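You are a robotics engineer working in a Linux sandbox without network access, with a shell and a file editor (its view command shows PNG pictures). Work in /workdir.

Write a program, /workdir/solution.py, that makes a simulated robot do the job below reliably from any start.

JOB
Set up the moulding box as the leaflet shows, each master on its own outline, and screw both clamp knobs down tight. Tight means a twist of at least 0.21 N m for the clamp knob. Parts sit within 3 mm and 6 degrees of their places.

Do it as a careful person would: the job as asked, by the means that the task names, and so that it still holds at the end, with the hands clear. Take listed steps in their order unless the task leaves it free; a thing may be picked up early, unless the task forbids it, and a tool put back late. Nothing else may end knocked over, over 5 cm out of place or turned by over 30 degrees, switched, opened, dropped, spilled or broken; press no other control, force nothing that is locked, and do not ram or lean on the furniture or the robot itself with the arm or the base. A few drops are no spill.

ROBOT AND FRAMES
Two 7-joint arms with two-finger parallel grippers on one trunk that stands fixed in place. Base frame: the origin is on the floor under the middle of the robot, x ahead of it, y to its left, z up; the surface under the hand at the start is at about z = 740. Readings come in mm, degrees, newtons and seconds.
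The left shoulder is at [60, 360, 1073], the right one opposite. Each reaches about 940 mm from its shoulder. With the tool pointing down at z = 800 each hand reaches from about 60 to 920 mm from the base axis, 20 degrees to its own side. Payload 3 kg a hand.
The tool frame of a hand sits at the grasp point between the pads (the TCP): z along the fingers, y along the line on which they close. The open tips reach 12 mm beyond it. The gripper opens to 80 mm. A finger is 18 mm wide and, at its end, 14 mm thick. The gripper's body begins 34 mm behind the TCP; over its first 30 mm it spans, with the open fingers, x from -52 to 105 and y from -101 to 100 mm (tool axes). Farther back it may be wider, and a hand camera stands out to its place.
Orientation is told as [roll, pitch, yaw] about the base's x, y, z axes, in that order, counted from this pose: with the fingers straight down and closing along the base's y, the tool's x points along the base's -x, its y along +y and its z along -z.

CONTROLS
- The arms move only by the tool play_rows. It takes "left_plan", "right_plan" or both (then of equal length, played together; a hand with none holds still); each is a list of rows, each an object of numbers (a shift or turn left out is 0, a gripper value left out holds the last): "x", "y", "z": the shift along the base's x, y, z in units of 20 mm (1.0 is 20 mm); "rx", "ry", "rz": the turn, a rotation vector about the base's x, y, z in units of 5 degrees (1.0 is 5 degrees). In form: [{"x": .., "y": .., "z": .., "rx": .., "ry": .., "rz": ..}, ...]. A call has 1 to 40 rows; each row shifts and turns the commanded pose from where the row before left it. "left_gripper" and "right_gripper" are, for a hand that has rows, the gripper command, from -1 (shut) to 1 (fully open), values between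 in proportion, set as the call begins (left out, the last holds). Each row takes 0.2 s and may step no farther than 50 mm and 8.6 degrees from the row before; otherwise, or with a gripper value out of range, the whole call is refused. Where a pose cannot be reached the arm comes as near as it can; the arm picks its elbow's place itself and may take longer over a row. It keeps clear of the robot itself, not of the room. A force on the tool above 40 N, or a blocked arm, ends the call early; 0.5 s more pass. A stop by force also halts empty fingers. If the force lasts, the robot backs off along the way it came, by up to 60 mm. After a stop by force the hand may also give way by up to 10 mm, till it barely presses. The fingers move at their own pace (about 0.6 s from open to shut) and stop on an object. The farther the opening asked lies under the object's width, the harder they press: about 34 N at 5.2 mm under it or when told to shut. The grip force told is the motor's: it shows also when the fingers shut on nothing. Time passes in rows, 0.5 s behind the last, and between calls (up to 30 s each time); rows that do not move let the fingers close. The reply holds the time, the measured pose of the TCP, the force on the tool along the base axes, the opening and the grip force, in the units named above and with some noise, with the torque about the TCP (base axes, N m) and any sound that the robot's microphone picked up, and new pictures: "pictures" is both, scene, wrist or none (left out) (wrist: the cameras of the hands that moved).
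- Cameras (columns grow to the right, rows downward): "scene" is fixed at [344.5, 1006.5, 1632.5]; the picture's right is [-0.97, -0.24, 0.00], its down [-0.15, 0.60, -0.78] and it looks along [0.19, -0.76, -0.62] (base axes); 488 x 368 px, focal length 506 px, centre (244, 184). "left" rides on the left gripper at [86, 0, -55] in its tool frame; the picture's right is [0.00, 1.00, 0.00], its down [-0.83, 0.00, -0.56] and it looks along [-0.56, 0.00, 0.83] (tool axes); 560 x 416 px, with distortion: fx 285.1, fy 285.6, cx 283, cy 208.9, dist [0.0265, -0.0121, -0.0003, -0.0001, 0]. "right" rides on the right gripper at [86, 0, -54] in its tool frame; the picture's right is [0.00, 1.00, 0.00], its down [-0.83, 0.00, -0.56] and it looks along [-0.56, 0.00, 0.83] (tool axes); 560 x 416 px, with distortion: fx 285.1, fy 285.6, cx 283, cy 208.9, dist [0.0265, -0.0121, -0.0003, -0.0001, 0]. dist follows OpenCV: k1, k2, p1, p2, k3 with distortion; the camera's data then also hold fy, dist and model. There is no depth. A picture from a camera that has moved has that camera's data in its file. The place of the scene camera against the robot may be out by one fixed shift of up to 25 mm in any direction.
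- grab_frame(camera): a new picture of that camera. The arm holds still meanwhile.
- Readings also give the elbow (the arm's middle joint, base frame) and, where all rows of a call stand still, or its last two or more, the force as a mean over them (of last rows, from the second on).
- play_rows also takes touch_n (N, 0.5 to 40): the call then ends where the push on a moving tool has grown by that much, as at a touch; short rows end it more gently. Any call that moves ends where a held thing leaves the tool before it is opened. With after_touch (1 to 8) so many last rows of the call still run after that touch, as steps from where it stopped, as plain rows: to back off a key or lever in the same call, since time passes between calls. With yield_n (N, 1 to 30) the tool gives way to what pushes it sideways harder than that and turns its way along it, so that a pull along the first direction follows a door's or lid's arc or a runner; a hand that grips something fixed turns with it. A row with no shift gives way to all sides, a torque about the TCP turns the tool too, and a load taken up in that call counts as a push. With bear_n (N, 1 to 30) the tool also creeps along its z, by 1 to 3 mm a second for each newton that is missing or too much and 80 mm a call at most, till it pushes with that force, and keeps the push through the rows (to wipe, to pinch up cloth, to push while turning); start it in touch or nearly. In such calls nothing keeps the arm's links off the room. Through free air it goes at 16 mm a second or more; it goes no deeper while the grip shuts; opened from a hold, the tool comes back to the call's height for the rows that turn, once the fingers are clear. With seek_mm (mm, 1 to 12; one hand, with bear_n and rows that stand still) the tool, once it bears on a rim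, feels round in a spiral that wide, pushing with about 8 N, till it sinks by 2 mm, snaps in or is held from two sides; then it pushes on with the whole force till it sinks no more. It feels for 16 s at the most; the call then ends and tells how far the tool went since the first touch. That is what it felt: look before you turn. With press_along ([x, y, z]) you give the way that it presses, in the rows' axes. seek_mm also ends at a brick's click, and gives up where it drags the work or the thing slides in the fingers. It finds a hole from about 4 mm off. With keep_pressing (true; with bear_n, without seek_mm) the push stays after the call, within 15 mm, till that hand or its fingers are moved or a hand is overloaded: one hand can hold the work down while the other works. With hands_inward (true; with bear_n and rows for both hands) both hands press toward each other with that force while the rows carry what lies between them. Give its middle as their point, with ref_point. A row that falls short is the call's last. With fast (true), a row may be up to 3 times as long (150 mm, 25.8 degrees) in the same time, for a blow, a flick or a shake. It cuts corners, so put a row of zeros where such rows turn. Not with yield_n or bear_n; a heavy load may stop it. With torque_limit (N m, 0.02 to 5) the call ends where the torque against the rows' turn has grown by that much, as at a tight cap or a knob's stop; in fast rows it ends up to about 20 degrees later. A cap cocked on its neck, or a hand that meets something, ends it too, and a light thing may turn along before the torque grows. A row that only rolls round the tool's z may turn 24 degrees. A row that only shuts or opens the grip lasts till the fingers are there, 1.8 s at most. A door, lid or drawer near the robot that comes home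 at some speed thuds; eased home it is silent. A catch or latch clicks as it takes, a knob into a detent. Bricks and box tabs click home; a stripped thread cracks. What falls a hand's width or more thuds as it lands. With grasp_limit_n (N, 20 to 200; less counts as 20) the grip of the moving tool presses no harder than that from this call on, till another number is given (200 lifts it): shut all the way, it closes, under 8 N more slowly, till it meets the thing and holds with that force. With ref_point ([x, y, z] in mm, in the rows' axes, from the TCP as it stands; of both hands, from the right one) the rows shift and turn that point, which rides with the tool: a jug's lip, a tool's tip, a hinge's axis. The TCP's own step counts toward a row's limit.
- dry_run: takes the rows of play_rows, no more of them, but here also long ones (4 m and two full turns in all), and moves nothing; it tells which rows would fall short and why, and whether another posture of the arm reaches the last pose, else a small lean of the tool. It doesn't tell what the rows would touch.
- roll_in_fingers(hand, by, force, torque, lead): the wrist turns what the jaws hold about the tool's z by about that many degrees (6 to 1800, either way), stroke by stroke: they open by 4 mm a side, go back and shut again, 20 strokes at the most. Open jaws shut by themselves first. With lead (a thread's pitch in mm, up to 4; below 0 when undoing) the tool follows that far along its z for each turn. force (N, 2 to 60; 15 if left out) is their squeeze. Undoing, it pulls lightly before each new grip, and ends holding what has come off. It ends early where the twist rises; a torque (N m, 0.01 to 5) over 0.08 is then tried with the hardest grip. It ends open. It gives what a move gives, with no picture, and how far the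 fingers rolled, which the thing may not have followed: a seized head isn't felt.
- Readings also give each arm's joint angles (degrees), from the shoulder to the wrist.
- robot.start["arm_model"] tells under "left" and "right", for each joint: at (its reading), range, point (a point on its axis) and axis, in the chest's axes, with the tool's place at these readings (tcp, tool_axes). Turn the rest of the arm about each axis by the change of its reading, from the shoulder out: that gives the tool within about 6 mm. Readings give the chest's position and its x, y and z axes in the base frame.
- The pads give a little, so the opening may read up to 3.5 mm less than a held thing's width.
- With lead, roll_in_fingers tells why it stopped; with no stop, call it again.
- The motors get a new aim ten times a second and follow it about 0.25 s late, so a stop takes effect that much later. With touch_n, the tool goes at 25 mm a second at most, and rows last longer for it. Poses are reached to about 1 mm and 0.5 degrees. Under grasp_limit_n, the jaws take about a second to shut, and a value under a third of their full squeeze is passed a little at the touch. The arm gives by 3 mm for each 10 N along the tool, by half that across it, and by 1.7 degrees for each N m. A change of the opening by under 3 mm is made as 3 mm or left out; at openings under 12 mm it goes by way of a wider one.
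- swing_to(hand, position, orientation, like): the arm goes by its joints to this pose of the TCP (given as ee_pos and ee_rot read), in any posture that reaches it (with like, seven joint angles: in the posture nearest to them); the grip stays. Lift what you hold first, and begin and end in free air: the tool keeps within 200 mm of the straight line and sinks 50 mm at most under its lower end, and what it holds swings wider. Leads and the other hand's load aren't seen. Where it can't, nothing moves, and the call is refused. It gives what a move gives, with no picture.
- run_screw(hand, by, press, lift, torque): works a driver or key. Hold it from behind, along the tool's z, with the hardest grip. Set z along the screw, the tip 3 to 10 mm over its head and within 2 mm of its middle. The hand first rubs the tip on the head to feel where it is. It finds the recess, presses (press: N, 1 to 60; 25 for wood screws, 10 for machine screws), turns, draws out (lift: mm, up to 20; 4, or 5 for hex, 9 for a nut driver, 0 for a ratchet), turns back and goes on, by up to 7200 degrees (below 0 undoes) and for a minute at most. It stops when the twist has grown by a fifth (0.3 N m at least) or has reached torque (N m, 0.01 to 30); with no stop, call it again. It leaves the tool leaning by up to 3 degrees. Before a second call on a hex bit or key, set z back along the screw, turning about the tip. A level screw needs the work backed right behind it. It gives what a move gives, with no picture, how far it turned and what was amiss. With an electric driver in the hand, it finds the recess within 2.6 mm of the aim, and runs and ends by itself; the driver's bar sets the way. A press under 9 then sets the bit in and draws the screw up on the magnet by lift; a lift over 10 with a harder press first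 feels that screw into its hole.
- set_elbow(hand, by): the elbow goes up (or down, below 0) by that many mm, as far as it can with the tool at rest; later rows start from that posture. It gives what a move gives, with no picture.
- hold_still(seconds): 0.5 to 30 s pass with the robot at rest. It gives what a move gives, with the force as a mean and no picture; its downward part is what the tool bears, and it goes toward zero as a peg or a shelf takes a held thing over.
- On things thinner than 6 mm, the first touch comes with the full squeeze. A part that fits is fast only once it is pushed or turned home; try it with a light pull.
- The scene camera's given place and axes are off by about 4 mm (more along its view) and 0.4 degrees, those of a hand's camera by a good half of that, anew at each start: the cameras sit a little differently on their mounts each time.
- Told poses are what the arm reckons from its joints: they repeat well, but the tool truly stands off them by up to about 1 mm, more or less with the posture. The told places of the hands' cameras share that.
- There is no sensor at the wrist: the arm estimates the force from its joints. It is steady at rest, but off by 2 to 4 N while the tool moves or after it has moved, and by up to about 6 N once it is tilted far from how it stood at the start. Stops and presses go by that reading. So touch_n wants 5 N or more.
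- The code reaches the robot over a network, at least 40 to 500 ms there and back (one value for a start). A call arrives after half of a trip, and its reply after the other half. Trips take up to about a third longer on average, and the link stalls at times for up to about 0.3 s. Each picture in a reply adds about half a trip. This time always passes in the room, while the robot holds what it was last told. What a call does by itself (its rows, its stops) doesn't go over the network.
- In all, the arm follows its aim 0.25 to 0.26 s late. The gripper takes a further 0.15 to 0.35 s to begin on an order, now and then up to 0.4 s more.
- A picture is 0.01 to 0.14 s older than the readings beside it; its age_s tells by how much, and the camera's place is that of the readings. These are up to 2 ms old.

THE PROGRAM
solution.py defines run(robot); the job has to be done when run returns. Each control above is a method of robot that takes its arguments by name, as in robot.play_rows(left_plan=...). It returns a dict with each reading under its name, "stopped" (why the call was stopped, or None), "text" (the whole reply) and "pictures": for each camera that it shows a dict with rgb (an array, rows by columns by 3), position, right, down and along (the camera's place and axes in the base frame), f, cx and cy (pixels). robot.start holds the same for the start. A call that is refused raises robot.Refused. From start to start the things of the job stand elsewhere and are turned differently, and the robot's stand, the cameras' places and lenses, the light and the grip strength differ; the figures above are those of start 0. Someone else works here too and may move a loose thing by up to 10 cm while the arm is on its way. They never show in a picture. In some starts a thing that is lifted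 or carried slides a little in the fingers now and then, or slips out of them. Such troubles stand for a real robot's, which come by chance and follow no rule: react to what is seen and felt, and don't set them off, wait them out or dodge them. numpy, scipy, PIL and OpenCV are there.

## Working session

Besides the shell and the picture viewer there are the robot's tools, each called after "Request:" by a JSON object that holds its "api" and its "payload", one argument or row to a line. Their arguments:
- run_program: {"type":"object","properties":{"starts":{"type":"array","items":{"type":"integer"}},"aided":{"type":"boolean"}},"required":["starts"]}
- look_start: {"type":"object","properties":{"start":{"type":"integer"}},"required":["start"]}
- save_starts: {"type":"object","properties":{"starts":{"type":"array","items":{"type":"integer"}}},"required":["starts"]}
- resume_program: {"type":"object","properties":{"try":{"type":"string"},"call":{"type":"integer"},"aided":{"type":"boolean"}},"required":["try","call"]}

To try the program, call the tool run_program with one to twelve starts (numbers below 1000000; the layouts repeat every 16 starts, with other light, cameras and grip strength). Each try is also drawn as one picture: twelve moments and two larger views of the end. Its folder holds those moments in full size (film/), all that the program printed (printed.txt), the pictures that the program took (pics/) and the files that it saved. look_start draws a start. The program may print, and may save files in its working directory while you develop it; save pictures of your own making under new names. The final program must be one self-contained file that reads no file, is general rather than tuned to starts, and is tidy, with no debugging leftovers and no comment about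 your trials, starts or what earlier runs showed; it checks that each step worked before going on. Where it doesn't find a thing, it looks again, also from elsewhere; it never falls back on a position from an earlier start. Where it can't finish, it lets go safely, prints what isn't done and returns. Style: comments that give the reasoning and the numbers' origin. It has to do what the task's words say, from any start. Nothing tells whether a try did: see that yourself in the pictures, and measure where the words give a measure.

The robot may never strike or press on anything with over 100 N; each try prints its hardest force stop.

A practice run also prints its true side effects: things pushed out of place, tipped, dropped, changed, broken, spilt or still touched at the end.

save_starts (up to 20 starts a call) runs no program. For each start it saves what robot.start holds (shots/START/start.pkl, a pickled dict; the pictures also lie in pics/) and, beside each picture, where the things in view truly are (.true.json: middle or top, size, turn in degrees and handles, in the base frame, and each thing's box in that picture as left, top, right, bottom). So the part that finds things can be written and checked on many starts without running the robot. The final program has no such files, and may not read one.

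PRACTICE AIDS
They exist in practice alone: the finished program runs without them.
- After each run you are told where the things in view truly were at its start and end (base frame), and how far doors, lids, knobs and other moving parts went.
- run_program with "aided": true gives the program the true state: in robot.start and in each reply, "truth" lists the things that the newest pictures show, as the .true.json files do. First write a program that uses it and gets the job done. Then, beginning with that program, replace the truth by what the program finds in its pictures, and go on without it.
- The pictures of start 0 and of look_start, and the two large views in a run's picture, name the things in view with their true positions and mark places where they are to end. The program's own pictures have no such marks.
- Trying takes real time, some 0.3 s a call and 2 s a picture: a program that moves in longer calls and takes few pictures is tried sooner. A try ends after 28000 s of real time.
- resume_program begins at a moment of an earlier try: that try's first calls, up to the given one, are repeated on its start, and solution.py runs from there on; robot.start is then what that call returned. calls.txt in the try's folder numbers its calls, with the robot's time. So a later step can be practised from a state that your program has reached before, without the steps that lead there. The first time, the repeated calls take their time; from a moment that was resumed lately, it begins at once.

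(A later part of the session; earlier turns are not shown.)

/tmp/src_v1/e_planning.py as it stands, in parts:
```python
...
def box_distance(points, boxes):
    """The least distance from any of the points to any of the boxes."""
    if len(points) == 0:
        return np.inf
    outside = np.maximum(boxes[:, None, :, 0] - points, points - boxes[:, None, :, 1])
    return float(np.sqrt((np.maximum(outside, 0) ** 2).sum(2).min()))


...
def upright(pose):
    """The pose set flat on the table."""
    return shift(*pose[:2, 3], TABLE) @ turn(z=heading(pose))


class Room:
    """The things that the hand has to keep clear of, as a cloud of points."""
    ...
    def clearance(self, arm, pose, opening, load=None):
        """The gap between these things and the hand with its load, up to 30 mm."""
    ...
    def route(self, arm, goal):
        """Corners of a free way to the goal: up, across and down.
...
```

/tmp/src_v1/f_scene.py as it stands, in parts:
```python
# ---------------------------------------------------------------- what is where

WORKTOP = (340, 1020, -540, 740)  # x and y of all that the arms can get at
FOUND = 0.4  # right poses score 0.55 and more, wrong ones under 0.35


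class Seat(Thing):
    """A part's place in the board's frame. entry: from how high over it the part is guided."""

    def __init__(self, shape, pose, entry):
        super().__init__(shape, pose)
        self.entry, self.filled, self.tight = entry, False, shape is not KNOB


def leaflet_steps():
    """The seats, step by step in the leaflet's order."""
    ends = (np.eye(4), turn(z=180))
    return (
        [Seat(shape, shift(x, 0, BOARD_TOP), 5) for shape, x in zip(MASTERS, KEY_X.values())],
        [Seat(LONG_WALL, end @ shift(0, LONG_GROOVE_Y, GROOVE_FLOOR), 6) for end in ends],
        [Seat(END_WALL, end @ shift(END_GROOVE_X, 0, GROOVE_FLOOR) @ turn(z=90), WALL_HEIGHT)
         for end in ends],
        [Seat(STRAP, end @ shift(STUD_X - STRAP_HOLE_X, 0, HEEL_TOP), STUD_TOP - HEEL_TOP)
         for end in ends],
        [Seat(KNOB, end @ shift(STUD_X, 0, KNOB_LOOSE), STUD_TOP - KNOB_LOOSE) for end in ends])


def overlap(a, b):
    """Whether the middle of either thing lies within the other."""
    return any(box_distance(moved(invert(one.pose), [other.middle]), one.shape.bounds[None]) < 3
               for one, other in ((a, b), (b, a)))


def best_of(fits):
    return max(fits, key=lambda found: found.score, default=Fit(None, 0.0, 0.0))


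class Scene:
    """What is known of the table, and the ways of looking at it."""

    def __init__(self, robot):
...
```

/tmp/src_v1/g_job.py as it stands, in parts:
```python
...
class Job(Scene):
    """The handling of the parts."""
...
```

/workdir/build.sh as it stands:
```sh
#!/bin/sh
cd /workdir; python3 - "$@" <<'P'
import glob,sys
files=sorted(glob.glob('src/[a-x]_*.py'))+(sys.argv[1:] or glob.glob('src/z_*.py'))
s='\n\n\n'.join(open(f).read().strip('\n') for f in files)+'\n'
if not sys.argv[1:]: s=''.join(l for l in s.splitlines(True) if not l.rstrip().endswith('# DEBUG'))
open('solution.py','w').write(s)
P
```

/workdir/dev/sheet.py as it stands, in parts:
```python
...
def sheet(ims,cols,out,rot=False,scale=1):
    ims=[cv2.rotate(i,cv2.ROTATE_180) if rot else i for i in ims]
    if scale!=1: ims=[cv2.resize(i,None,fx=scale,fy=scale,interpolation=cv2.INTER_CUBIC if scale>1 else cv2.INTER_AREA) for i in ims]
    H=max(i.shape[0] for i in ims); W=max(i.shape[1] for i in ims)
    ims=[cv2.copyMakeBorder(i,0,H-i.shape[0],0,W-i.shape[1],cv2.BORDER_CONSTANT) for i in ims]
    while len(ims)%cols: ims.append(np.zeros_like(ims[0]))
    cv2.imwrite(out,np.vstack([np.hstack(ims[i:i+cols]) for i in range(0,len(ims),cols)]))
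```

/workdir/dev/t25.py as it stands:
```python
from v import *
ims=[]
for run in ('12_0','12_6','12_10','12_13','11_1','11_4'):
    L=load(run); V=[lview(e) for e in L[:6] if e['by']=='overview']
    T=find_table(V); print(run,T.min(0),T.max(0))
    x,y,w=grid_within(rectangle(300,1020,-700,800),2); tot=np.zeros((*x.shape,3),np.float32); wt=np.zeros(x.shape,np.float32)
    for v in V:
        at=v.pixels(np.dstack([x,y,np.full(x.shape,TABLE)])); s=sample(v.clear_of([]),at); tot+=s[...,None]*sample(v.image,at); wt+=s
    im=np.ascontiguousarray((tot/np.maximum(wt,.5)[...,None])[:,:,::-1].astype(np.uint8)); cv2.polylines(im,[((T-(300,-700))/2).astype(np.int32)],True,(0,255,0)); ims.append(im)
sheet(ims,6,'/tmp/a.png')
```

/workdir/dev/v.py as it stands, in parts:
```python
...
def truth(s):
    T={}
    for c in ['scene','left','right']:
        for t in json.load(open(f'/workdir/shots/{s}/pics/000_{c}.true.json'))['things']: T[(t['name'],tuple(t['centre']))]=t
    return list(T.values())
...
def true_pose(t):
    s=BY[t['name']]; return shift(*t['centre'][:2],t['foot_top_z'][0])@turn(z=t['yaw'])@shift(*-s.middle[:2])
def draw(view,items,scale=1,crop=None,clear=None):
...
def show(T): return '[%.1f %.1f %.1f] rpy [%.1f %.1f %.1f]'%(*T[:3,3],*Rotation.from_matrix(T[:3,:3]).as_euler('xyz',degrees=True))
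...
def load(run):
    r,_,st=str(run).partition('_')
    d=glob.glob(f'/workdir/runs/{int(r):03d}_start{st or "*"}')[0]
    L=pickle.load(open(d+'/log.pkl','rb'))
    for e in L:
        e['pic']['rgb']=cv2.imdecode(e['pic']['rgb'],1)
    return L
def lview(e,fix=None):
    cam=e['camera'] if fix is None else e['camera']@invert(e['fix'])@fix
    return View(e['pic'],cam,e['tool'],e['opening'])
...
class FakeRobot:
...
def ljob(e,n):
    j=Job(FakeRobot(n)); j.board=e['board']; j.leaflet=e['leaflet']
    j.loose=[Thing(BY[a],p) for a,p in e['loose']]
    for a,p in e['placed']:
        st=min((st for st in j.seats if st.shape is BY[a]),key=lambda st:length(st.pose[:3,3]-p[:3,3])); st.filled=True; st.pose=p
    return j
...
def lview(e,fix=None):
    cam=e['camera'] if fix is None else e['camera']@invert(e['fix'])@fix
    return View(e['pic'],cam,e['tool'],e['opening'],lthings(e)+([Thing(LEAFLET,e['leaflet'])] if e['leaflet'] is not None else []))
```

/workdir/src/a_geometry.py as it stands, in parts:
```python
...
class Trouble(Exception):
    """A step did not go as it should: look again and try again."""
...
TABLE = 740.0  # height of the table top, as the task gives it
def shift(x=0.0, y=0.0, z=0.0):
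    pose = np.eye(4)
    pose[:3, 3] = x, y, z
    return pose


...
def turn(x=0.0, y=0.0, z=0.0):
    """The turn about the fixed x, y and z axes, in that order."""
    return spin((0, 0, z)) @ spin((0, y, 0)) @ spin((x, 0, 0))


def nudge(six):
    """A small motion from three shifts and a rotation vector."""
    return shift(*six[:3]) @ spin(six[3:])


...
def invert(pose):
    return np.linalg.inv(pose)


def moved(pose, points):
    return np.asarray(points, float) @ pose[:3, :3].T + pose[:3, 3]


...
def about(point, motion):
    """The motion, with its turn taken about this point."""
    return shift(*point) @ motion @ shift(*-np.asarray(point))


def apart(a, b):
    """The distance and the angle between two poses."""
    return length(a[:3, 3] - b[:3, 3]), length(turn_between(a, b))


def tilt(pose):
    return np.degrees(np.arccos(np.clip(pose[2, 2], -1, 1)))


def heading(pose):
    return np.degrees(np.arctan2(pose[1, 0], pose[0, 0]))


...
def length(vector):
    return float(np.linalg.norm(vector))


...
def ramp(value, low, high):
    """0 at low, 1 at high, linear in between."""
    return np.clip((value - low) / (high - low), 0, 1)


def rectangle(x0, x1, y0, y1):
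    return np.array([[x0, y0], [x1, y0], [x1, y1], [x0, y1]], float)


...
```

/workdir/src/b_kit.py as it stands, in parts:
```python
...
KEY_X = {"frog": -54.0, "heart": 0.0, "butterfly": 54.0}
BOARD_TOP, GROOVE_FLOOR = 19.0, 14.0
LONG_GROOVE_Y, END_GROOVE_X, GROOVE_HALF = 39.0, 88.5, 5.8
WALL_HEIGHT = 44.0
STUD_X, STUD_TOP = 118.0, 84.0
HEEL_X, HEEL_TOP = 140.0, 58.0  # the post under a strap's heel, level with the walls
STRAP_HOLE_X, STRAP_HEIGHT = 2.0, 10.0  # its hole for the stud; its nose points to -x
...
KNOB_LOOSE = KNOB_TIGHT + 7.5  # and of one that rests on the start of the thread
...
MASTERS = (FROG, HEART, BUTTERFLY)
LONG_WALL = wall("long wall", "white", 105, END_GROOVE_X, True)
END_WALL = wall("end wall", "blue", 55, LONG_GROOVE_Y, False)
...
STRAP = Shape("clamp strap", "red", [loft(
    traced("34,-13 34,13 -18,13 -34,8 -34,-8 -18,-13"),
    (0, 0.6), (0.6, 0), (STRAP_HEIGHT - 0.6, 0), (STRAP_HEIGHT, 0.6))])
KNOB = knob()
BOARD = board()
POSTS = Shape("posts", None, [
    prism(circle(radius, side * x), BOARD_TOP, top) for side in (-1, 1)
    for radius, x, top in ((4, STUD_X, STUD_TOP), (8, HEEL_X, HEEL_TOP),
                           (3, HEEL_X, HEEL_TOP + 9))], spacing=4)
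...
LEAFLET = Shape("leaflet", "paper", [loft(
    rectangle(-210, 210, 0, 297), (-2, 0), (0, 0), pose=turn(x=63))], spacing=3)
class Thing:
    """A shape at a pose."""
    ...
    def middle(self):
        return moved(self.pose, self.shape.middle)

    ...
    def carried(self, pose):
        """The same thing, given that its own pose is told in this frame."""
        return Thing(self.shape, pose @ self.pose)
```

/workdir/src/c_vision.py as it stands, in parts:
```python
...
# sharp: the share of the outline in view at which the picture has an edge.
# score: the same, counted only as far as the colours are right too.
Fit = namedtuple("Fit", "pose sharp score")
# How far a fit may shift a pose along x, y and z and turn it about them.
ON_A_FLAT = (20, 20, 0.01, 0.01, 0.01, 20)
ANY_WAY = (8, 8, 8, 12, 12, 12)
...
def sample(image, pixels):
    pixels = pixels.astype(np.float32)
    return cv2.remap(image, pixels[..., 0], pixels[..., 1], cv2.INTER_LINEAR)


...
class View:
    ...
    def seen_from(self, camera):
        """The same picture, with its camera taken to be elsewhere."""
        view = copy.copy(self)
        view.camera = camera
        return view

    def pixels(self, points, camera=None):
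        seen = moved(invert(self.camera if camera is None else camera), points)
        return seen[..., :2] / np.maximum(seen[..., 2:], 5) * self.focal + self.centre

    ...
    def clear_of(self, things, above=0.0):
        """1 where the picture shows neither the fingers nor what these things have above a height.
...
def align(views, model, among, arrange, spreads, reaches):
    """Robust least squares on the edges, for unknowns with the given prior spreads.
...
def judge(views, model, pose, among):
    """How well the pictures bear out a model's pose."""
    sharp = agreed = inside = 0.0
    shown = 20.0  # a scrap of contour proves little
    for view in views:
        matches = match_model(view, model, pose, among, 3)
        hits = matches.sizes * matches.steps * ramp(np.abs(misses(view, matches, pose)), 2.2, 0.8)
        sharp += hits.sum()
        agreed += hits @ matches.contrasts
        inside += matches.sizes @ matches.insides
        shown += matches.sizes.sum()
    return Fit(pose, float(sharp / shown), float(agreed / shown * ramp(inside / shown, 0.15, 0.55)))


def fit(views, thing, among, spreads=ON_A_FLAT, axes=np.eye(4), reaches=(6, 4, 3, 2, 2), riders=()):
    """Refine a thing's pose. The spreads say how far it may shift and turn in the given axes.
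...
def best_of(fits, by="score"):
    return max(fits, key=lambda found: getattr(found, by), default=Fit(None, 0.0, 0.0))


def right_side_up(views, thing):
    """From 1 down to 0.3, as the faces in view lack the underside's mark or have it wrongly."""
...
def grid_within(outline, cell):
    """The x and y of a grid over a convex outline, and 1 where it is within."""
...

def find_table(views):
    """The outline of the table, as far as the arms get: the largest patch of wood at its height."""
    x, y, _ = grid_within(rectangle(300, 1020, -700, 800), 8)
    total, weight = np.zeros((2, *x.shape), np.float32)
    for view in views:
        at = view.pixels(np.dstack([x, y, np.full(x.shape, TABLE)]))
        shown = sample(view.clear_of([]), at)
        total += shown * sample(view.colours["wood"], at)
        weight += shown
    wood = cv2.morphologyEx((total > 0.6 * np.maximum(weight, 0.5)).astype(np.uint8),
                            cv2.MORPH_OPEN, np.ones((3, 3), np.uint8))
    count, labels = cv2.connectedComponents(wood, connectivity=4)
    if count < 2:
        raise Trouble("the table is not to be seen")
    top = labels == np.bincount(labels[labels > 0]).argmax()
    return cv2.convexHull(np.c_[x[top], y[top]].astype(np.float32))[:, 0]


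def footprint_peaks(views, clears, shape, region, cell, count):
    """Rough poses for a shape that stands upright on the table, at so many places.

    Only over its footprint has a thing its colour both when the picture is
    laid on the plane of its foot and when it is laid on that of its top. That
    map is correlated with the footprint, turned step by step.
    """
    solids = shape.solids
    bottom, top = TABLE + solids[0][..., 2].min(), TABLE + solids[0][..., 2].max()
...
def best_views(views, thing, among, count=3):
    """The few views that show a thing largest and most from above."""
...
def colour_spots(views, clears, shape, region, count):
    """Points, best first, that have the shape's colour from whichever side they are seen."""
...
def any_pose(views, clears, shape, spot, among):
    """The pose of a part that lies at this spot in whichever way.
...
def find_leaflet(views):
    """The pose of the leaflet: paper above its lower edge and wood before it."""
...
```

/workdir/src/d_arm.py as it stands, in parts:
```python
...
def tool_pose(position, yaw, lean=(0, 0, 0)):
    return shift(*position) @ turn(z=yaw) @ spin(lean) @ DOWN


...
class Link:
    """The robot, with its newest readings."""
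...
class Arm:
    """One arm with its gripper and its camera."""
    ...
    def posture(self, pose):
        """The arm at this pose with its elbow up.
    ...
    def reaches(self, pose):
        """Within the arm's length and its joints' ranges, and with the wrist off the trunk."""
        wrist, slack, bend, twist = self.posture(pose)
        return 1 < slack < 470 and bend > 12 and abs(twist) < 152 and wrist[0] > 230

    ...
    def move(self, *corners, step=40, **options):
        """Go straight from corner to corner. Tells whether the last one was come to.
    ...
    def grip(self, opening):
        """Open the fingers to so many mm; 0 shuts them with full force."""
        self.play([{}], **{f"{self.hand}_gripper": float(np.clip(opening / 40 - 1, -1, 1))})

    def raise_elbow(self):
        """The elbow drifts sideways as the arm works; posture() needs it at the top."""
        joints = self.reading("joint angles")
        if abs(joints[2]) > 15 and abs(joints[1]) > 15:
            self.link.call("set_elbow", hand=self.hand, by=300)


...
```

View /tmp/a.png

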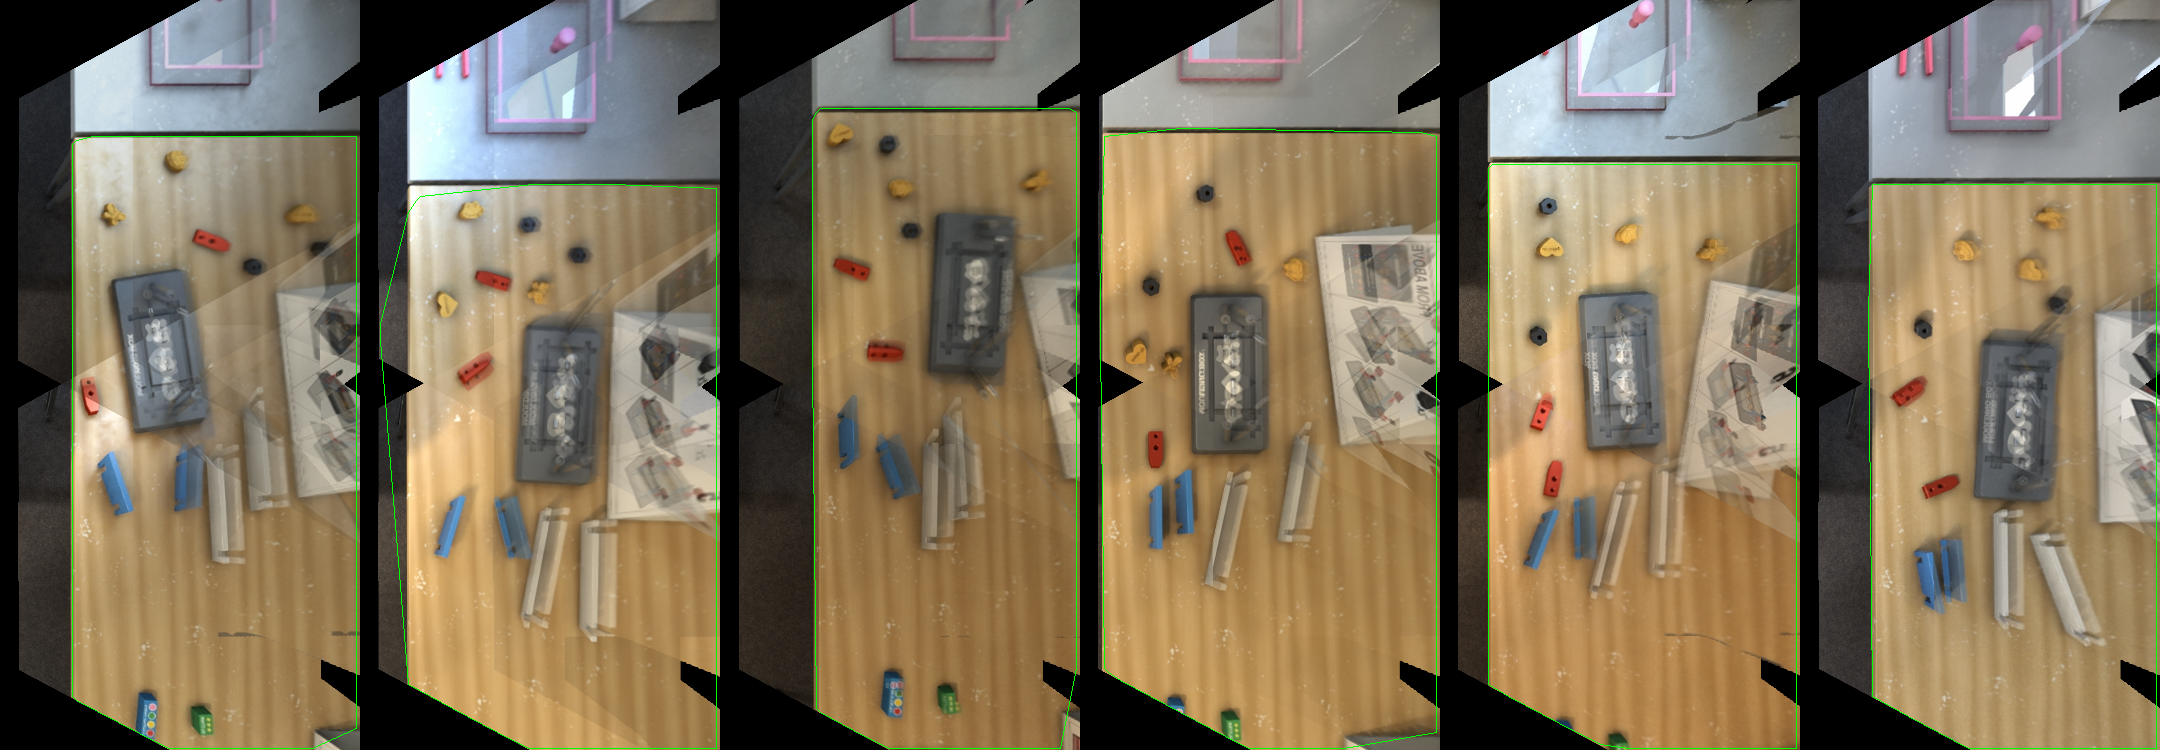

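```bash
cd /workdir && python3 - <<'P'
import re
p='src/c_vision.py'; s=open(p).read()
a=s.index('def find_table'); b=s.index('def footprint_peaks')
s=s[:a]+'''def find_table(views):
    """The outline of the table as far as the arms get: the rectangle that is mostly wood."""
    x, y, _ = grid_within(rectangle(300, 1020, -700, 720), 6)
    total, weight = np.zeros((2, *x.shape), np.float32)
    for view in views:
        at = view.pixels(np.dstack([x, y, np.full(x.shape, TABLE)]))
        shown = sample(view.clear_of([]), at)
        total += shown * sample(view.colours["wood"], at)
        weight += shown
    wood = total > 0.6 * np.maximum(weight, 0.5)
    if wood.mean() < 0.15:
        raise Trouble("the table is not to be seen")
    xs, ys = (values[counts > 0.3 * counts.max()]
              for values, counts in ((x[0], wood.sum(0)), (y[:, 0], wood.sum(1))))
    return rectangle(xs.min(), xs.max(), ys.min(), ys.max())


'''+s[b:]
s=s.replace('''# score: the same, counted only as far as the colours are right too.
Fit = namedtuple("Fit", "pose sharp score")''','''# score: the same, counted only as far as the colours are right too.
# shown: how many pixels of the outline are in view.
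Fit = namedtuple("Fit", "pose sharp score shown")''')
s=s.replace('''    return Fit(pose, float(sharp / shown), float(agreed / shown * ramp(inside / shown, 0.15, 0.55)))''','''    agreed *= ramp(inside / shown, 0.15, 0.55)
    return Fit(pose, sharp / shown, agreed / shown, shown)''')
s=s.replace("default=Fit(None, 0.0, 0.0))","default=Fit(None, 0.0, 0.0, 0.0))")
open(p,'w').write(s)

open('src/f_scene.py','w').write('''# ---------------------------------------------------------------- what is where

FOUND = 0.4  # right poses score 0.55 and more, wrong ones under 0.35
STILL_THERE = 0.55  # right poses are sharp by 0.7 and more, bare wood by under 0.4


class Seat(Thing):
    """A part's place in the board's frame. entry: from how high over it the part is guided."""

    def __init__(self, shape, pose, entry):
        super().__init__(shape, pose)
        self.entry, self.filled = entry, False
        self.tight, self.turned = shape is not KNOB, 0.0


def leaflet_steps():
    """The seats, step by step in the leaflet's order."""
    ends = (np.eye(4), turn(z=180))
    return (
        [Seat(shape, shift(x, 0, BOARD_TOP), 5) for shape, x in zip(MASTERS, KEY_X.values())],
        [Seat(LONG_WALL, end @ shift(0, LONG_GROOVE_Y, GROOVE_FLOOR), 6) for end in ends],
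        [Seat(END_WALL, end @ shift(END_GROOVE_X, 0, GROOVE_FLOOR) @ turn(z=90), WALL_HEIGHT)
         for end in ends],
        [Seat(STRAP, end @ shift(STUD_X - STRAP_HOLE_X, 0, HEEL_TOP), STUD_TOP - HEEL_TOP)
         for end in ends],
        [Seat(KNOB, end @ shift(STUD_X, 0, KNOB_LOOSE), STUD_TOP - KNOB_LOOSE) for end in ends])


def overlap(a, b):
    """Whether the middle of either thing lies within the other."""
    return any(box_distance(moved(invert(one.pose), [other.middle]), one.shape.bounds[None]) < 3
               for one, other in ((a, b), (b, a)))


class Scene:
    """What is known of the table, and the ways of looking at it."""

    def __init__(self, robot):
        self.link = Link(robot)
        self.arms = [Arm(self.link, hand) for hand in ("left", "right")]
        self.steps = leaflet_steps()
        self.seats = list(itertools.chain(*self.steps))
        self.board = self.leaflet = None  # their poses
        self.table = None  # its outline
        self.loose = []  # the parts that lie about, where they were last seen
        self.lost = []  # things that are no longer there, where they were last known to be
        # Each new look over the table is taken from a little elsewhere.
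        self.outlooks = itertools.cycle([(0, 0), (-40, 30), (25, -30)])

    def on_board(self, but=None):
        things = [Thing(POSTS, np.eye(4))] + [seat for seat in self.seats if seat.filled]
        return [thing.carried(self.board) for thing in things if thing is not but]

    def kit(self, but=None):
        """The board and the parts that are known. Only these can hide one another."""
        things = [thing for thing in self.loose if thing is not but]
        if self.board is not None:
            things += [Thing(BOARD, self.board), *self.on_board(but)]
        return things

    def things(self, but=None):
        return self.kit(but) + ([] if self.leaflet is None else [Thing(LEAFLET, self.leaflet)])

    def missing(self):
        """The shapes of the parts whose whereabouts are not known."""
        shapes = [seat.shape for seat in self.seats if not seat.filled]
        for thing in self.loose + [arm.load for arm in self.arms if arm.load]:
            shapes.remove(thing.shape)
        return shapes

    def travel(self, arm, goal):
        """Take a hand to a pose by a free way, with the other hand out of the way."""
        other = self.arms[arm is self.arms[0]]
        if goal is not arm.home and max(apart(other.pose, other.home)) > 10:
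            self.travel(other, other.home)
        for _ in range(2):
            arm.raise_elbow()
            if arm.move(*Room(self.things()).route(arm, goal), step=30 if arm.load else 42):
                return
            if self.link.readings["stopped"]:
                break
        arm.shunned.append(goal)
        raise Trouble(f"the {arm.hand} hand did not get where it was sent")

    def overview(self):
        """Two pictures from each hand that cover the table, from over the leaflet's 265 mm."""
        views, (ahead, yaw) = [], next(self.outlooks)
        for arm in self.arms:
            arm.grip(80)
            for x in (660, 430):
                goal = tool_pose((x + ahead, 70 + 310 * arm.side, TABLE + 280), yaw)
                if self.leaflet is None:
                    arm.move(goal)
                else:
                    self.travel(arm, goal)
                views.append(arm.view(self.things()))
        return views

    def views_round(self, spot, height, arm=None):
        """Pictures of a spot from three sides, from as near to this height as the hand gets."""
        arm = arm or min(self.arms, key=lambda arm: length(arm.shoulder - spot))
        room, bearing, views = Room(self.things()), arm.bearing(spot), []
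        if not arm.load:
            arm.grip(80)
        for yaw in (bearing - 75, bearing, bearing + 75):
            # So far behind the spot, the camera has it in the middle of the picture.
            over = spot + moved(turn(z=yaw), (45 - 0.48 * height, 0, height))
            goals = (tool_pose(over + moved(turn(z=bearing), (-back, 0, up)), yaw)
                     for back in range(0, 300, 25) for up in (0, 35, 70))
            for goal in goals:
                if (arm.reaches(goal) and arm.posture(goal).slack > 15
                        and room.clearance(arm, goal, arm.opening, arm.load) > 20):
                    self.travel(arm, goal)
                    views.append(arm.view(self.things()))
                    break
        if not views:
            raise Trouble("there is no place to look from")
        return views

    def fit_board(self, views, pose, spreads, reaches):
        """Fit the board together with the parts on it, which hide much of it."""
        riders = [seat for seat in self.seats if seat.filled and seat.shape is not KNOB]
        among = [Thing(POSTS, pose), *self.loose]
        among += [seat.carried(pose) for seat in self.seats if seat.filled and seat.shape is KNOB]
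        among += [arm.load.carried(view.tool) for arm in self.arms if arm.load for view in views]
        return fit(views, Thing(BOARD, pose), among, spreads, reaches=reaches, riders=riders)

    def find_board(self, views):
        clears = [view.clear_of([]) for view in views]
        poses = footprint_peaks(views, clears, BOARD, self.table, 4, 3)
        if self.board is not None:  # pushed aside, it still lies the same way round
            poses = [pose @ turn(z=180 * (apart(pose, self.board)[1] > 90)) for pose in poses]
        found = best_of(self.fit_board(views, pose, ON_A_FLAT, (10, 6, 4, 3, 2)) for pose in poses)
        print("  find board", found.pose[:3, 3].round(1), round(heading(found.pose), 1), np.round(found[1:], 2))  # DEBUG
        if found.score < FOUND / 2 or found.sharp < STILL_THERE:
            raise Trouble("the board is not to be seen")
        self.board = found.pose

    def calibrate(self, arm, far_views):
        """Find the camera's true place on the hand, from the board seen from several sides.

        Only from near do the outlines tell for sure which way round the board lies.
        """
        views = self.views_round(self.board[:3, 3], 175, arm) + far_views
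        model, among, results = [Thing(BOARD, np.eye(4))], self.on_board(), []
        for board in (self.board, self.board @ turn(z=180)):
            def arrange(unknowns, view):
                return (shift(*unknowns[:2]) @ board @ turn(z=unknowns[2]),
                        view.camera @ nudge(unknowns[3:]))

            # The task puts the mount's error at 2 to 3 mm and 0.25 degrees.
            unknowns = align(views, model, among, arrange,
                             (9, 9, 9, 3, 3, 4, 0.3, 0.3, 0.3), (8, 5, 3, 2, 2))
            pose, fix = arrange(unknowns, views[0])[0], nudge(unknowns[3:])
            fixed = [view.seen_from(view.camera @ fix) for view in views]
            results.append((judge(fixed, model, pose, among), fix, fixed))
            print("  calibrate", arm.hand, unknowns.round(2), np.round(results[-1][0][1:], 2))  # DEBUG
        found, arm.fix, views = max(results, key=lambda result: result[0].score)
        if found.score < FOUND:
            raise Trouble("the board is not to be seen from near")
        self.board = found.pose
        return views

    def look_round(self):
        """Find the table, the board, the leaflet and the parts that stand upright."""
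        self.board = self.leaflet = None
        for arm in self.arms:
            arm.fix = np.eye(4)
        views = self.overview()
        self.table = find_table(views)
        self.find_board(views)
        self.leaflet = find_leaflet(views)
        views = self.calibrate(self.arms[1], views[2:]) + self.calibrate(self.arms[0], views[:2])
        # What is found first no longer confuses the search for what stands behind it.
        for least in (0.75, FOUND):
            fits = [(shape, found) for shape in dict.fromkeys(self.missing())
                    for found in self.upright_fits(views, shape, self.table, 6)]
            for shape, found in sorted(fits, key=lambda entry: -entry[1].score):
                thing = Thing(shape, found.pose)
                if (found.score > least and shape in self.missing()
                        and not any(overlap(thing, other) for other in self.loose)):
                    self.loose.append(thing)
                    print("  found", least, shape.name, thing.middle.round(1), round(heading(thing.pose), 1), np.round(found[1:], 2))  # DEBUG

    def clears_for(self, views, shape, height):
        """Masks for a search: without the like-coloured things, and what may hide the part."""
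        things = self.things()
        alike = [thing for thing in things if thing.shape.colour in (shape.colour, "paper")]
        return [view.clear_of(alike) * view.clear_of(things, height) for view in views]

    def upright_fits(self, views, shape, region, count):
        """Fits at the likeliest places for a part that stands upright on the table."""
        clears, among = self.clears_for(views, shape, TABLE + shape.middle[2]), self.kit()
        guesses = [Thing(shape, pose)
                   for pose in footprint_peaks(views, clears, shape, region, 2, count)]
        return [fit(best_views(views, guess, among), guess, among) for guess in guesses]

    def tumbled_fit(self, views, shape, spot):
        views = best_views(views, Thing(shape, shift(*spot - shape.middle)), self.kit())
        return any_pose(views, self.clears_for(views, shape, spot[2]), shape, spot, self.kit())

    def search(self, views, shape, region):
        """Look closely at the likeliest spots in these pictures. Tells whether the part was there."""
        spots = []
        for height in (TABLE, TABLE + BOARD_TOP + 1, TABLE + HEEL_TOP + 1):
            for spot in colour_spots(views, self.clears_for(views, shape, height), shape, region, 2):
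                if all(length(spot - other) > shape.radius for other in spots):
                    spots.append(spot)
        fits = self.upright_fits(views, shape, region, 2)
        fits += [self.tumbled_fit(views, shape, spot) for spot in spots]
        guesses = []
        for found in sorted(fits, key=lambda found: -found.score):
            guess = Thing(shape, found.pose)
            print("  guess", shape.name, guess.middle.round(), "tilt", round(tilt(guess.pose)), np.round(found[1:], 2))  # DEBUG
            if found.score > FOUND / 3 and all(
                    length(guess.middle - other.middle) > shape.radius / 2 for other in guesses):
                guesses.append(guess)
        return any(self.examine(guess, self.views_round(guess.middle, 80 + shape.radius))
                   for guess in guesses[:3])

    def examine(self, guess, views):
        """Find in close pictures how a part lies that is about there, and note it."""
        shape, among = guess.shape, self.kit()
        x, y, reach = *guess.middle[:2], 2 * shape.radius + 10
        fits = self.upright_fits(views, shape, rectangle(x - reach, x + reach, y - reach, y + reach), 1)
        fits += [fit(views, guess, among, ANY_WAY), self.tumbled_fit(views, shape, guess.middle)]
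        fits += [fit(views, seat.carried(self.board), among, ANY_WAY) for seat in self.seats
                 if seat.shape is shape and not seat.filled
                 and length(seat.carried(self.board).middle - guess.middle) < shape.radius]
        for one in fits:  # DEBUG
            print("    ", moved(one.pose, shape.middle).round(1), "tilt", round(tilt(one.pose)), np.round(one[1:], 2), round(right_side_up(views, Thing(shape, one.pose)), 2))  # DEBUG
        found = max(fits, key=lambda one: one.score * right_side_up(views, Thing(shape, one.pose)))
        thing = Thing(shape, found.pose)
        if shape is STRAP and tilt(thing.pose) > 90:  # its two faces are alike
            thing.pose = thing.pose @ about(shape.middle, turn(x=180))
        if tilt(thing.pose) < 8 and thing.pose[2, 3] < TABLE + 4:
            thing.pose = fit(views, Thing(shape, upright(thing.pose)), among).pose
        print("  examined", shape.name, thing.middle.round(1), "tilt", round(tilt(thing.pose)), round(heading(thing.pose)), np.round(found[1:], 2))  # DEBUG
        if (found.score < FOUND / 2 or found.score + found.sharp < FOUND + STILL_THERE
                or any(overlap(thing, other) for other in self.loose)):
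            return False
        for seat in self.seats:
            if seat.shape is shape and not seat.filled and self.is_home(seat, thing.pose):
                seat.filled = True
                return True
        self.loose.append(thing)
        return True

    def is_home(self, seat, pose):
        """Whether a part at this pose is in its seat, by the task's 3 mm and 6 degrees."""
        want = seat.carried(self.board)
        off = Thing(seat.shape, pose).middle - want.middle
        if seat.shape is KNOB:  # it may be turned any way, and be anywhere on the thread
            return length(off[:2]) < 3 and abs(off[2]) < 9 and tilt(pose) < 6
        return length(off) < 3 and min(
            apart(pose, want.pose @ twin)[1] for twin in seat.shape.twins) < 6

    def find_lost(self):
        """Search for each lost thing round where it was last; it may have been moved by 100 mm."""
        holder = next((arm for arm in self.arms if arm.load), None)
        for thing in sorted(self.lost, key=lambda thing: thing.shape is not BOARD):
            x, y, _ = thing.middle
            if thing.shape is BOARD:
                self.find_board(self.views_round(np.array([x, y, TABLE]), 260, holder))
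            elif not holder:
                reach = 110 + thing.shape.radius
                region = np.clip(rectangle(x - reach, x + reach, y - reach, y + reach),
                                 self.table.min(0), self.table.max(0))
                views = self.views_round(np.array([x, y, TABLE]), 230)
                self.lost.remove(thing)
                if not self.search(views, thing.shape, region):
                    self.find_missing()
                return
            self.lost.remove(thing)

    def find_missing(self):
        """Search all over the table for each part that is missing."""
        views = self.overview() + self.views_round(self.board[:3, 3], 230)
        for shape in self.missing():
            self.search(views, shape, self.table)
''')
P
./build.sh dev/tail.py
cat > dev/t26.py <<'P'
# initial search offline on logs
from v import *
np.set_printoptions(suppress=True,linewidth=200,legacy="1.25")
for run in sys.argv[1:]:
    L=load(run); n=int(run.split('_')[1]); j=Job(FakeRobot(n%16 if n%16 or 1 else 0))
    it=iter(L)
    def nv(fix):
        e=next(it); e=dict(e); e['loose']=[]; 
        return lview(e,np.eye(4))
    j.overview=lambda:[nv(0) for _ in range(4)]
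    j.views_round=lambda *a:[nv(0) for _ in range(3)]
    t0=time.time(); print(run); j.look_round(); print(j.table.min(0),j.table.max(0),[m.name for m in j.missing()],'cpu %.1f'%(time.time()-t0))
P
cd dev; python3 t26.py 12_0 12_10 12_6 12_13
```

```text
12_0
  find board [613.8   4.3 740. ] -99.5 [   0.78    0.6  4170.6 ]
  calibrate right [-2.54 -0.38  0.22 -0.52  0.52 -2.09  0.17  0.02 -0.32] [    0.89     0.71 11629.31]
  calibrate right [-2.51 -0.34  0.19 -0.77  0.97 -2.16  0.24  0.05 -0.29] [    0.76     0.57 11486.04]
  calibrate left [-1.22 -2.42 -0.01  1.29  1.12 -3.43 -0.01  0.32  0.2 ] [   0.93    0.73 9855.15]
  calibrate left [-1.25 -2.41  0.05  1.23  1.56 -3.5   0.07  0.35  0.17] [   0.81    0.61 9923.49]
  found 0.75 end wall [516.6 280.2 762. ] 70.2 [  0.95   0.94 504.39]
  found 0.75 end wall [654.5 269.6 762. ] 91.9 [  0.96   0.93 783.22]
  found 0.75 long wall [723.3 319.5 762. ] 86.4 [  0.96   0.93 766.68]
  found 0.75 long wall [796.8 219.3 762. ] 85.0 [  0.94   0.91 800.79]
  found 0.75 clamp strap [ 717.5 -218.8  745. ] -158.8 [  0.86   0.86 190.68]
  found 0.75 frog master [ 647.  -376.7  748.2] -128.4 [  0.83   0.83 353.48]
  found 0.75 clamp strap [476.8  98.1 745. ] -101.9 [  0.79   0.79 995.29]
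  found 0.75 butterfly master [ 517.9 -270.1  748. ] -137.3 [  0.77   0.77 191.42]
  found 0.75 heart master [ 888.9 -273.1  748.8] 2.7 [  0.81   0.77 163.41]
  found 0.4 clamp knob [ 794.6 -169.3  748.5] -23.7 [  0.83   0.7  520.96]
  found 0.4 clamp knob [ 927.3 -202.3  748.5] 5.1 [  0.87   0.53 156.54]
[ 444. -424.] [1014.  716.] [] cpu 10.5
12_10
  find board [ 791.1 -109.3  740. ] 93.1 [   0.81    0.67 3860.42]
  calibrate right [ 2.18 -1.48  0.44 -0.62  2.99  0.77  0.01 -0.1  -0.44] [    0.89     0.72 11478.44]
  calibrate right [ 2.09 -1.34  0.43 -0.78  3.24  0.61  0.05 -0.06 -0.42] [    0.79     0.61 11555.98]
  calibrate left [-0.25  0.14 -0.12  1.84  0.42 -0.78 -0.11  0.09  0.  ] [   0.9     0.75 8969.05]
  calibrate left [-0.34  0.39 -0.11  1.3   0.43 -1.   -0.09  0.19 -0.  ] [   0.8     0.64 8924.91]
  found 0.75 long wall [709.8 293.3 762. ] 91.2 [  0.97   0.97 748.45]
  found 0.75 clamp strap [629.3   1.2 745. ] -176.8 [   0.95    0.95 1015.34]
  found 0.75 end wall [634.  247.4 762. ] 69.9 [  0.96   0.95 877.43]
  found 0.75 end wall [542.4 183.7 762. ] 87.4 [  0.96   0.94 523.67]
  found 0.75 clamp strap [ 561.8 -166.5  745. ] 20.0 [  0.9    0.9  206.17]
  found 0.75 clamp knob [ 635.4 -409.4  748.5] 13.6 [  0.85   0.82 283.5 ]
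  found 0.75 butterfly master [ 925.8 -335.7  748. ] 144.3 [  0.79   0.78 462.58]
  found 0.75 clamp knob [ 677.6 -240.7  748.5] 5.7 [  0.88   0.77 511.93]
  found 0.75 heart master [ 535.8 -429.9  748.7] -18.4 [  0.77   0.76 184.22]
  found 0.4 frog master [ 659.  -322.5  748.2] 6.3 [  0.75   0.75 313.19]
  found 0.4 long wall [ 592.9 -495.3  762. ] 0.1 [   0.49    0.46 1169.35]
[ 486. -580.] [1014.  716.] [] cpu 12.6
12_6
  find board [687.6 108.1 740. ] -86.1 [   0.67    0.55 4536.82]
  calibrate right [ 1.98  1.   -0.51 -2.21 -0.33  2.38  0.07  0.15  0.06] [    0.89     0.72 10703.4 ]
  calibrate right [ 1.97  1.13 -0.5  -2.4  -0.14  2.38  0.09  0.18  0.06] [    0.78     0.61 10732.3 ]
  calibrate left [-1.38  1.09  0.17  0.43  0.55  2.22  0.06  0.11 -0.22] [    0.94     0.77 11464.21]
  calibrate left [-1.45  1.25  0.19  0.33  0.63  2.    0.08  0.13 -0.23] [    0.83     0.65 11425.76]
  found 0.75 long wall [744.2 450.5 762. ] 91.3 [  0.97   0.97 798.44]
  found 0.75 end wall [586.9 358.7 762. ] 76.1 [  0.96   0.95 750.17]
  found 0.75 long wall [645.  428.2 762. ] 100.9 [   0.95    0.94 1269.34]
  found 0.75 clamp strap [530.   40.3 745. ] 144.0 [  0.94   0.93 925.81]
  found 0.75 end wall [469.  357.1 762. ] 107.2 [  0.95   0.92 417.04]
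  found 0.75 clamp knob [ 630.9 -252.   748.5] -12.3 [  0.92   0.92 279.2 ]
  found 0.75 clamp strap [ 561.5 -144.2  745. ] 16.9 [  0.89   0.89 189.93]
  found 0.75 heart master [ 468.9 -100.5  748.7] 78.4 [  0.87   0.87 194.1 ]
  found 0.75 clamp knob [ 726.6 -193.7  748.5] -4.8 [  0.84   0.83 128.09]
  found 0.75 butterfly master [ 651.  -124.1  748. ] -66.0 [  0.83   0.82 567.89]
  found 0.75 frog master [ 514.6 -280.   748.2] 167.9 [  0.79   0.79 187.3 ]
[ 396. -328.] [1014.  716.] [] cpu 9.8
12_13
  find board [588.8  47.3 740. ] -90.6 [   0.93    0.76 4087.69]
  calibrate right [ 3.54  0.77 -0.21  1.61  0.3   3.24 -0.16  0.07  0.26] [    0.9      0.73 11203.53]
  calibrate right [ 3.5   0.88 -0.26  1.43  0.63  3.17 -0.1   0.09  0.31] [    0.79     0.62 11181.57]
  calibrate left [-0.25  1.21  0.21 -1.72  1.98  2.71 -0.06  0.18 -0.04] [    0.93     0.76 10583.58]
  calibrate left [-0.4   1.31  0.22 -2.06  1.95  2.65 -0.06  0.23 -0.03] [    0.81     0.63 10628.61]
  found 0.75 long wall [578.2 363.1 762. ] 102.2 [   0.98    0.98 1128.19]
  found 0.75 long wall [718.8 277.7 762. ] 99.7 [  0.97   0.97 696.82]
  found 0.75 clamp strap [ 613.  -204.6  745. ] 64.4 [  0.96   0.96 491.85]
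  found 0.75 end wall [498.9 311.9 762. ] 87.5 [  0.96   0.94 474.15]
  found 0.75 end wall [446.2 339.2 762. ] 89.6 [  0.95   0.94 390.76]
  found 0.75 heart master [415.3  -0.4 748.8] 130.8 [  0.89   0.89 734.45]
  found 0.75 frog master [ 722.9 -162.7  748.2] 83.5 [  0.83   0.83 176.87]
  found 0.75 clamp strap [451.4 201.8 745. ] -90.9 [  0.83   0.83 740.03]
  found 0.75 clamp knob [ 545.6 -308.6  748.5] 20.6 [  0.85   0.83 139.23]
  found 0.75 butterfly master [481.5  22.2 748. ] -74.6 [  0.79   0.78 841.19]
  found 0.4 clamp knob [ 440.7 -129.3  748.5] -21.4 [  0.87   0.68 157.16]
[ 348. -544.] [1014.  716.] [] cpu 11.9
```

```bash
cd /workdir && python3 - <<'P'
p='src/c_vision.py'; s=open(p).read()
s=s.replace('''    wood = total > 0.6 * np.maximum(weight, 0.5)
    if wood.mean() < 0.15:
        raise Trouble("the table is not to be seen")
''','''    wood = cv2.erode((total > 0.6 * np.maximum(weight, 0.5)).astype(np.uint8), np.ones((2, 2)))
    if wood.mean() < 0.15:
        raise Trouble("the table is not to be seen")
    patches = cv2.connectedComponents(wood, connectivity=4)[1]  # a gap parts it from the next table
    wood = patches == np.bincount(patches[wood > 0]).argmax()
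''')
open(p,'w').write(s)
P
./build.sh dev/tail.py; cd dev; python3 t25.py; cat > /tmp/d.py <<'P'
from v import *
np.set_printoptions(suppress=True,linewidth=200,legacy="1.25")
print([(t['centre'],t['yaw']) for t in truth(10) if t['name']=='long wall'])
L=load('12_10'); j=ljob(L[10],10); print([(t.shape.name,t.middle.round()) for t in j.loose])
j.loose=[t for t in j.loose if t.middle[1]>-480]
V=[lview(e,L[10 if e['hand']==L[10]['hand'] else 9]['fix']) for e in L[:10]]
j.table=rectangle(486,1014,-480,716)
w=[Thing(LONG_WALL,true_pose(t)) for t in truth(10) if t['name']=='long wall']
cl=j.clears_for(V,LONG_WALL,762)
for p in footprint_peaks(V,cl,LONG_WALL,j.table,2,6): print(show(p))
for t in w: print(fit(best_views(V,t,j.kit()),t,j.kit())[1:])
ims=[]
for v,c in zip(V,cl):
    im=draw(v,[(t.shape,t.pose) for t in w],clear=c); ims.append(im); ims.append(np.dstack([(v.colours['white']*255).astype(np.uint8)]*3))
sheet([ims[i] for i in (0,1,2,3,14,15,16,17,18,19)],4,'/tmp/b.png')
P
PYTHONPATH=. python3 /tmp/d.py
```

```text
12_0 [ 450. -418.] [1014.  716.]
12_6 [ 402. -322.] [1014.  716.]
12_10 [ 492. -472.] [1014.  716.]
12_13 [ 354. -424.] [1014.  716.]
11_1 [ 402. -370.] [1014.  716.]
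11_4 [ 444. -328.] [1014.  716.]Traceback (most recent call last):
  File "/tmp/d.py", line 1, in <module>
    from v import *
  File "/workdir/dev/v.py", line 2, in <module>
    from solution import *
  File "/workdir/solution.py", line 9, in <module>
    import cv2
ModuleNotFoundError: No module named 'cv2'
```

View /tmp/b.png

```text
The path /tmp/b.png does not exist. Please provide a valid path.
```

```bash
cd /workdir/dev; cp /tmp/d.py d.py; python3 d.py
```

```text
[([709.0, 291.0, 762.0], -89.0), ([756.0, 235.0, 762.0], -94.0)]
[('long wall', array([710., 293., 762.])), ('end wall', array([634., 247., 762.])), ('clamp strap', array([629.,   1., 745.])), ('end wall', array([542., 184., 762.])), ('clamp strap', array([ 562., -167.,  745.])), ('butterfly master', array([ 926., -336.,  748.])), ('clamp knob', array([ 636., -409.,  748.])), ('frog master', array([ 659., -322.,  748.])), ('clamp knob', array([ 678., -241.,  749.])), ('heart master', array([ 536., -430.,  749.])), ('long wall', array([ 593., -495.,  762.]))]
[756.0 234.0 740.0] rpy [0.0 0.0 86.1]
[1012.0 -160.0 740.0] rpy [0.0 0.0 177.4]
[1008.0 -166.0 740.0] rpy [0.0 0.0 169.6]
[924.0 -156.0 740.0] rpy [0.0 0.0 177.4]
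[930.0 -150.0 740.0] rpy [0.0 0.0 167.0]
[930.0 -162.0 740.0] rpy [0.0 0.0 15.7]
[968.0 -158.0 740.0] rpy [0.0 0.0 177.4]
[968.0 -160.0 740.0] rpy [0.0 0.0 169.6]
[968.0 -152.0 740.0] rpy [0.0 0.0 15.7]
(0.9678003712075164, 0.9676693302388888, 627.7383591381413)
(0.9567686731986983, 0.9330687836657721, 778.6952742203582)
```

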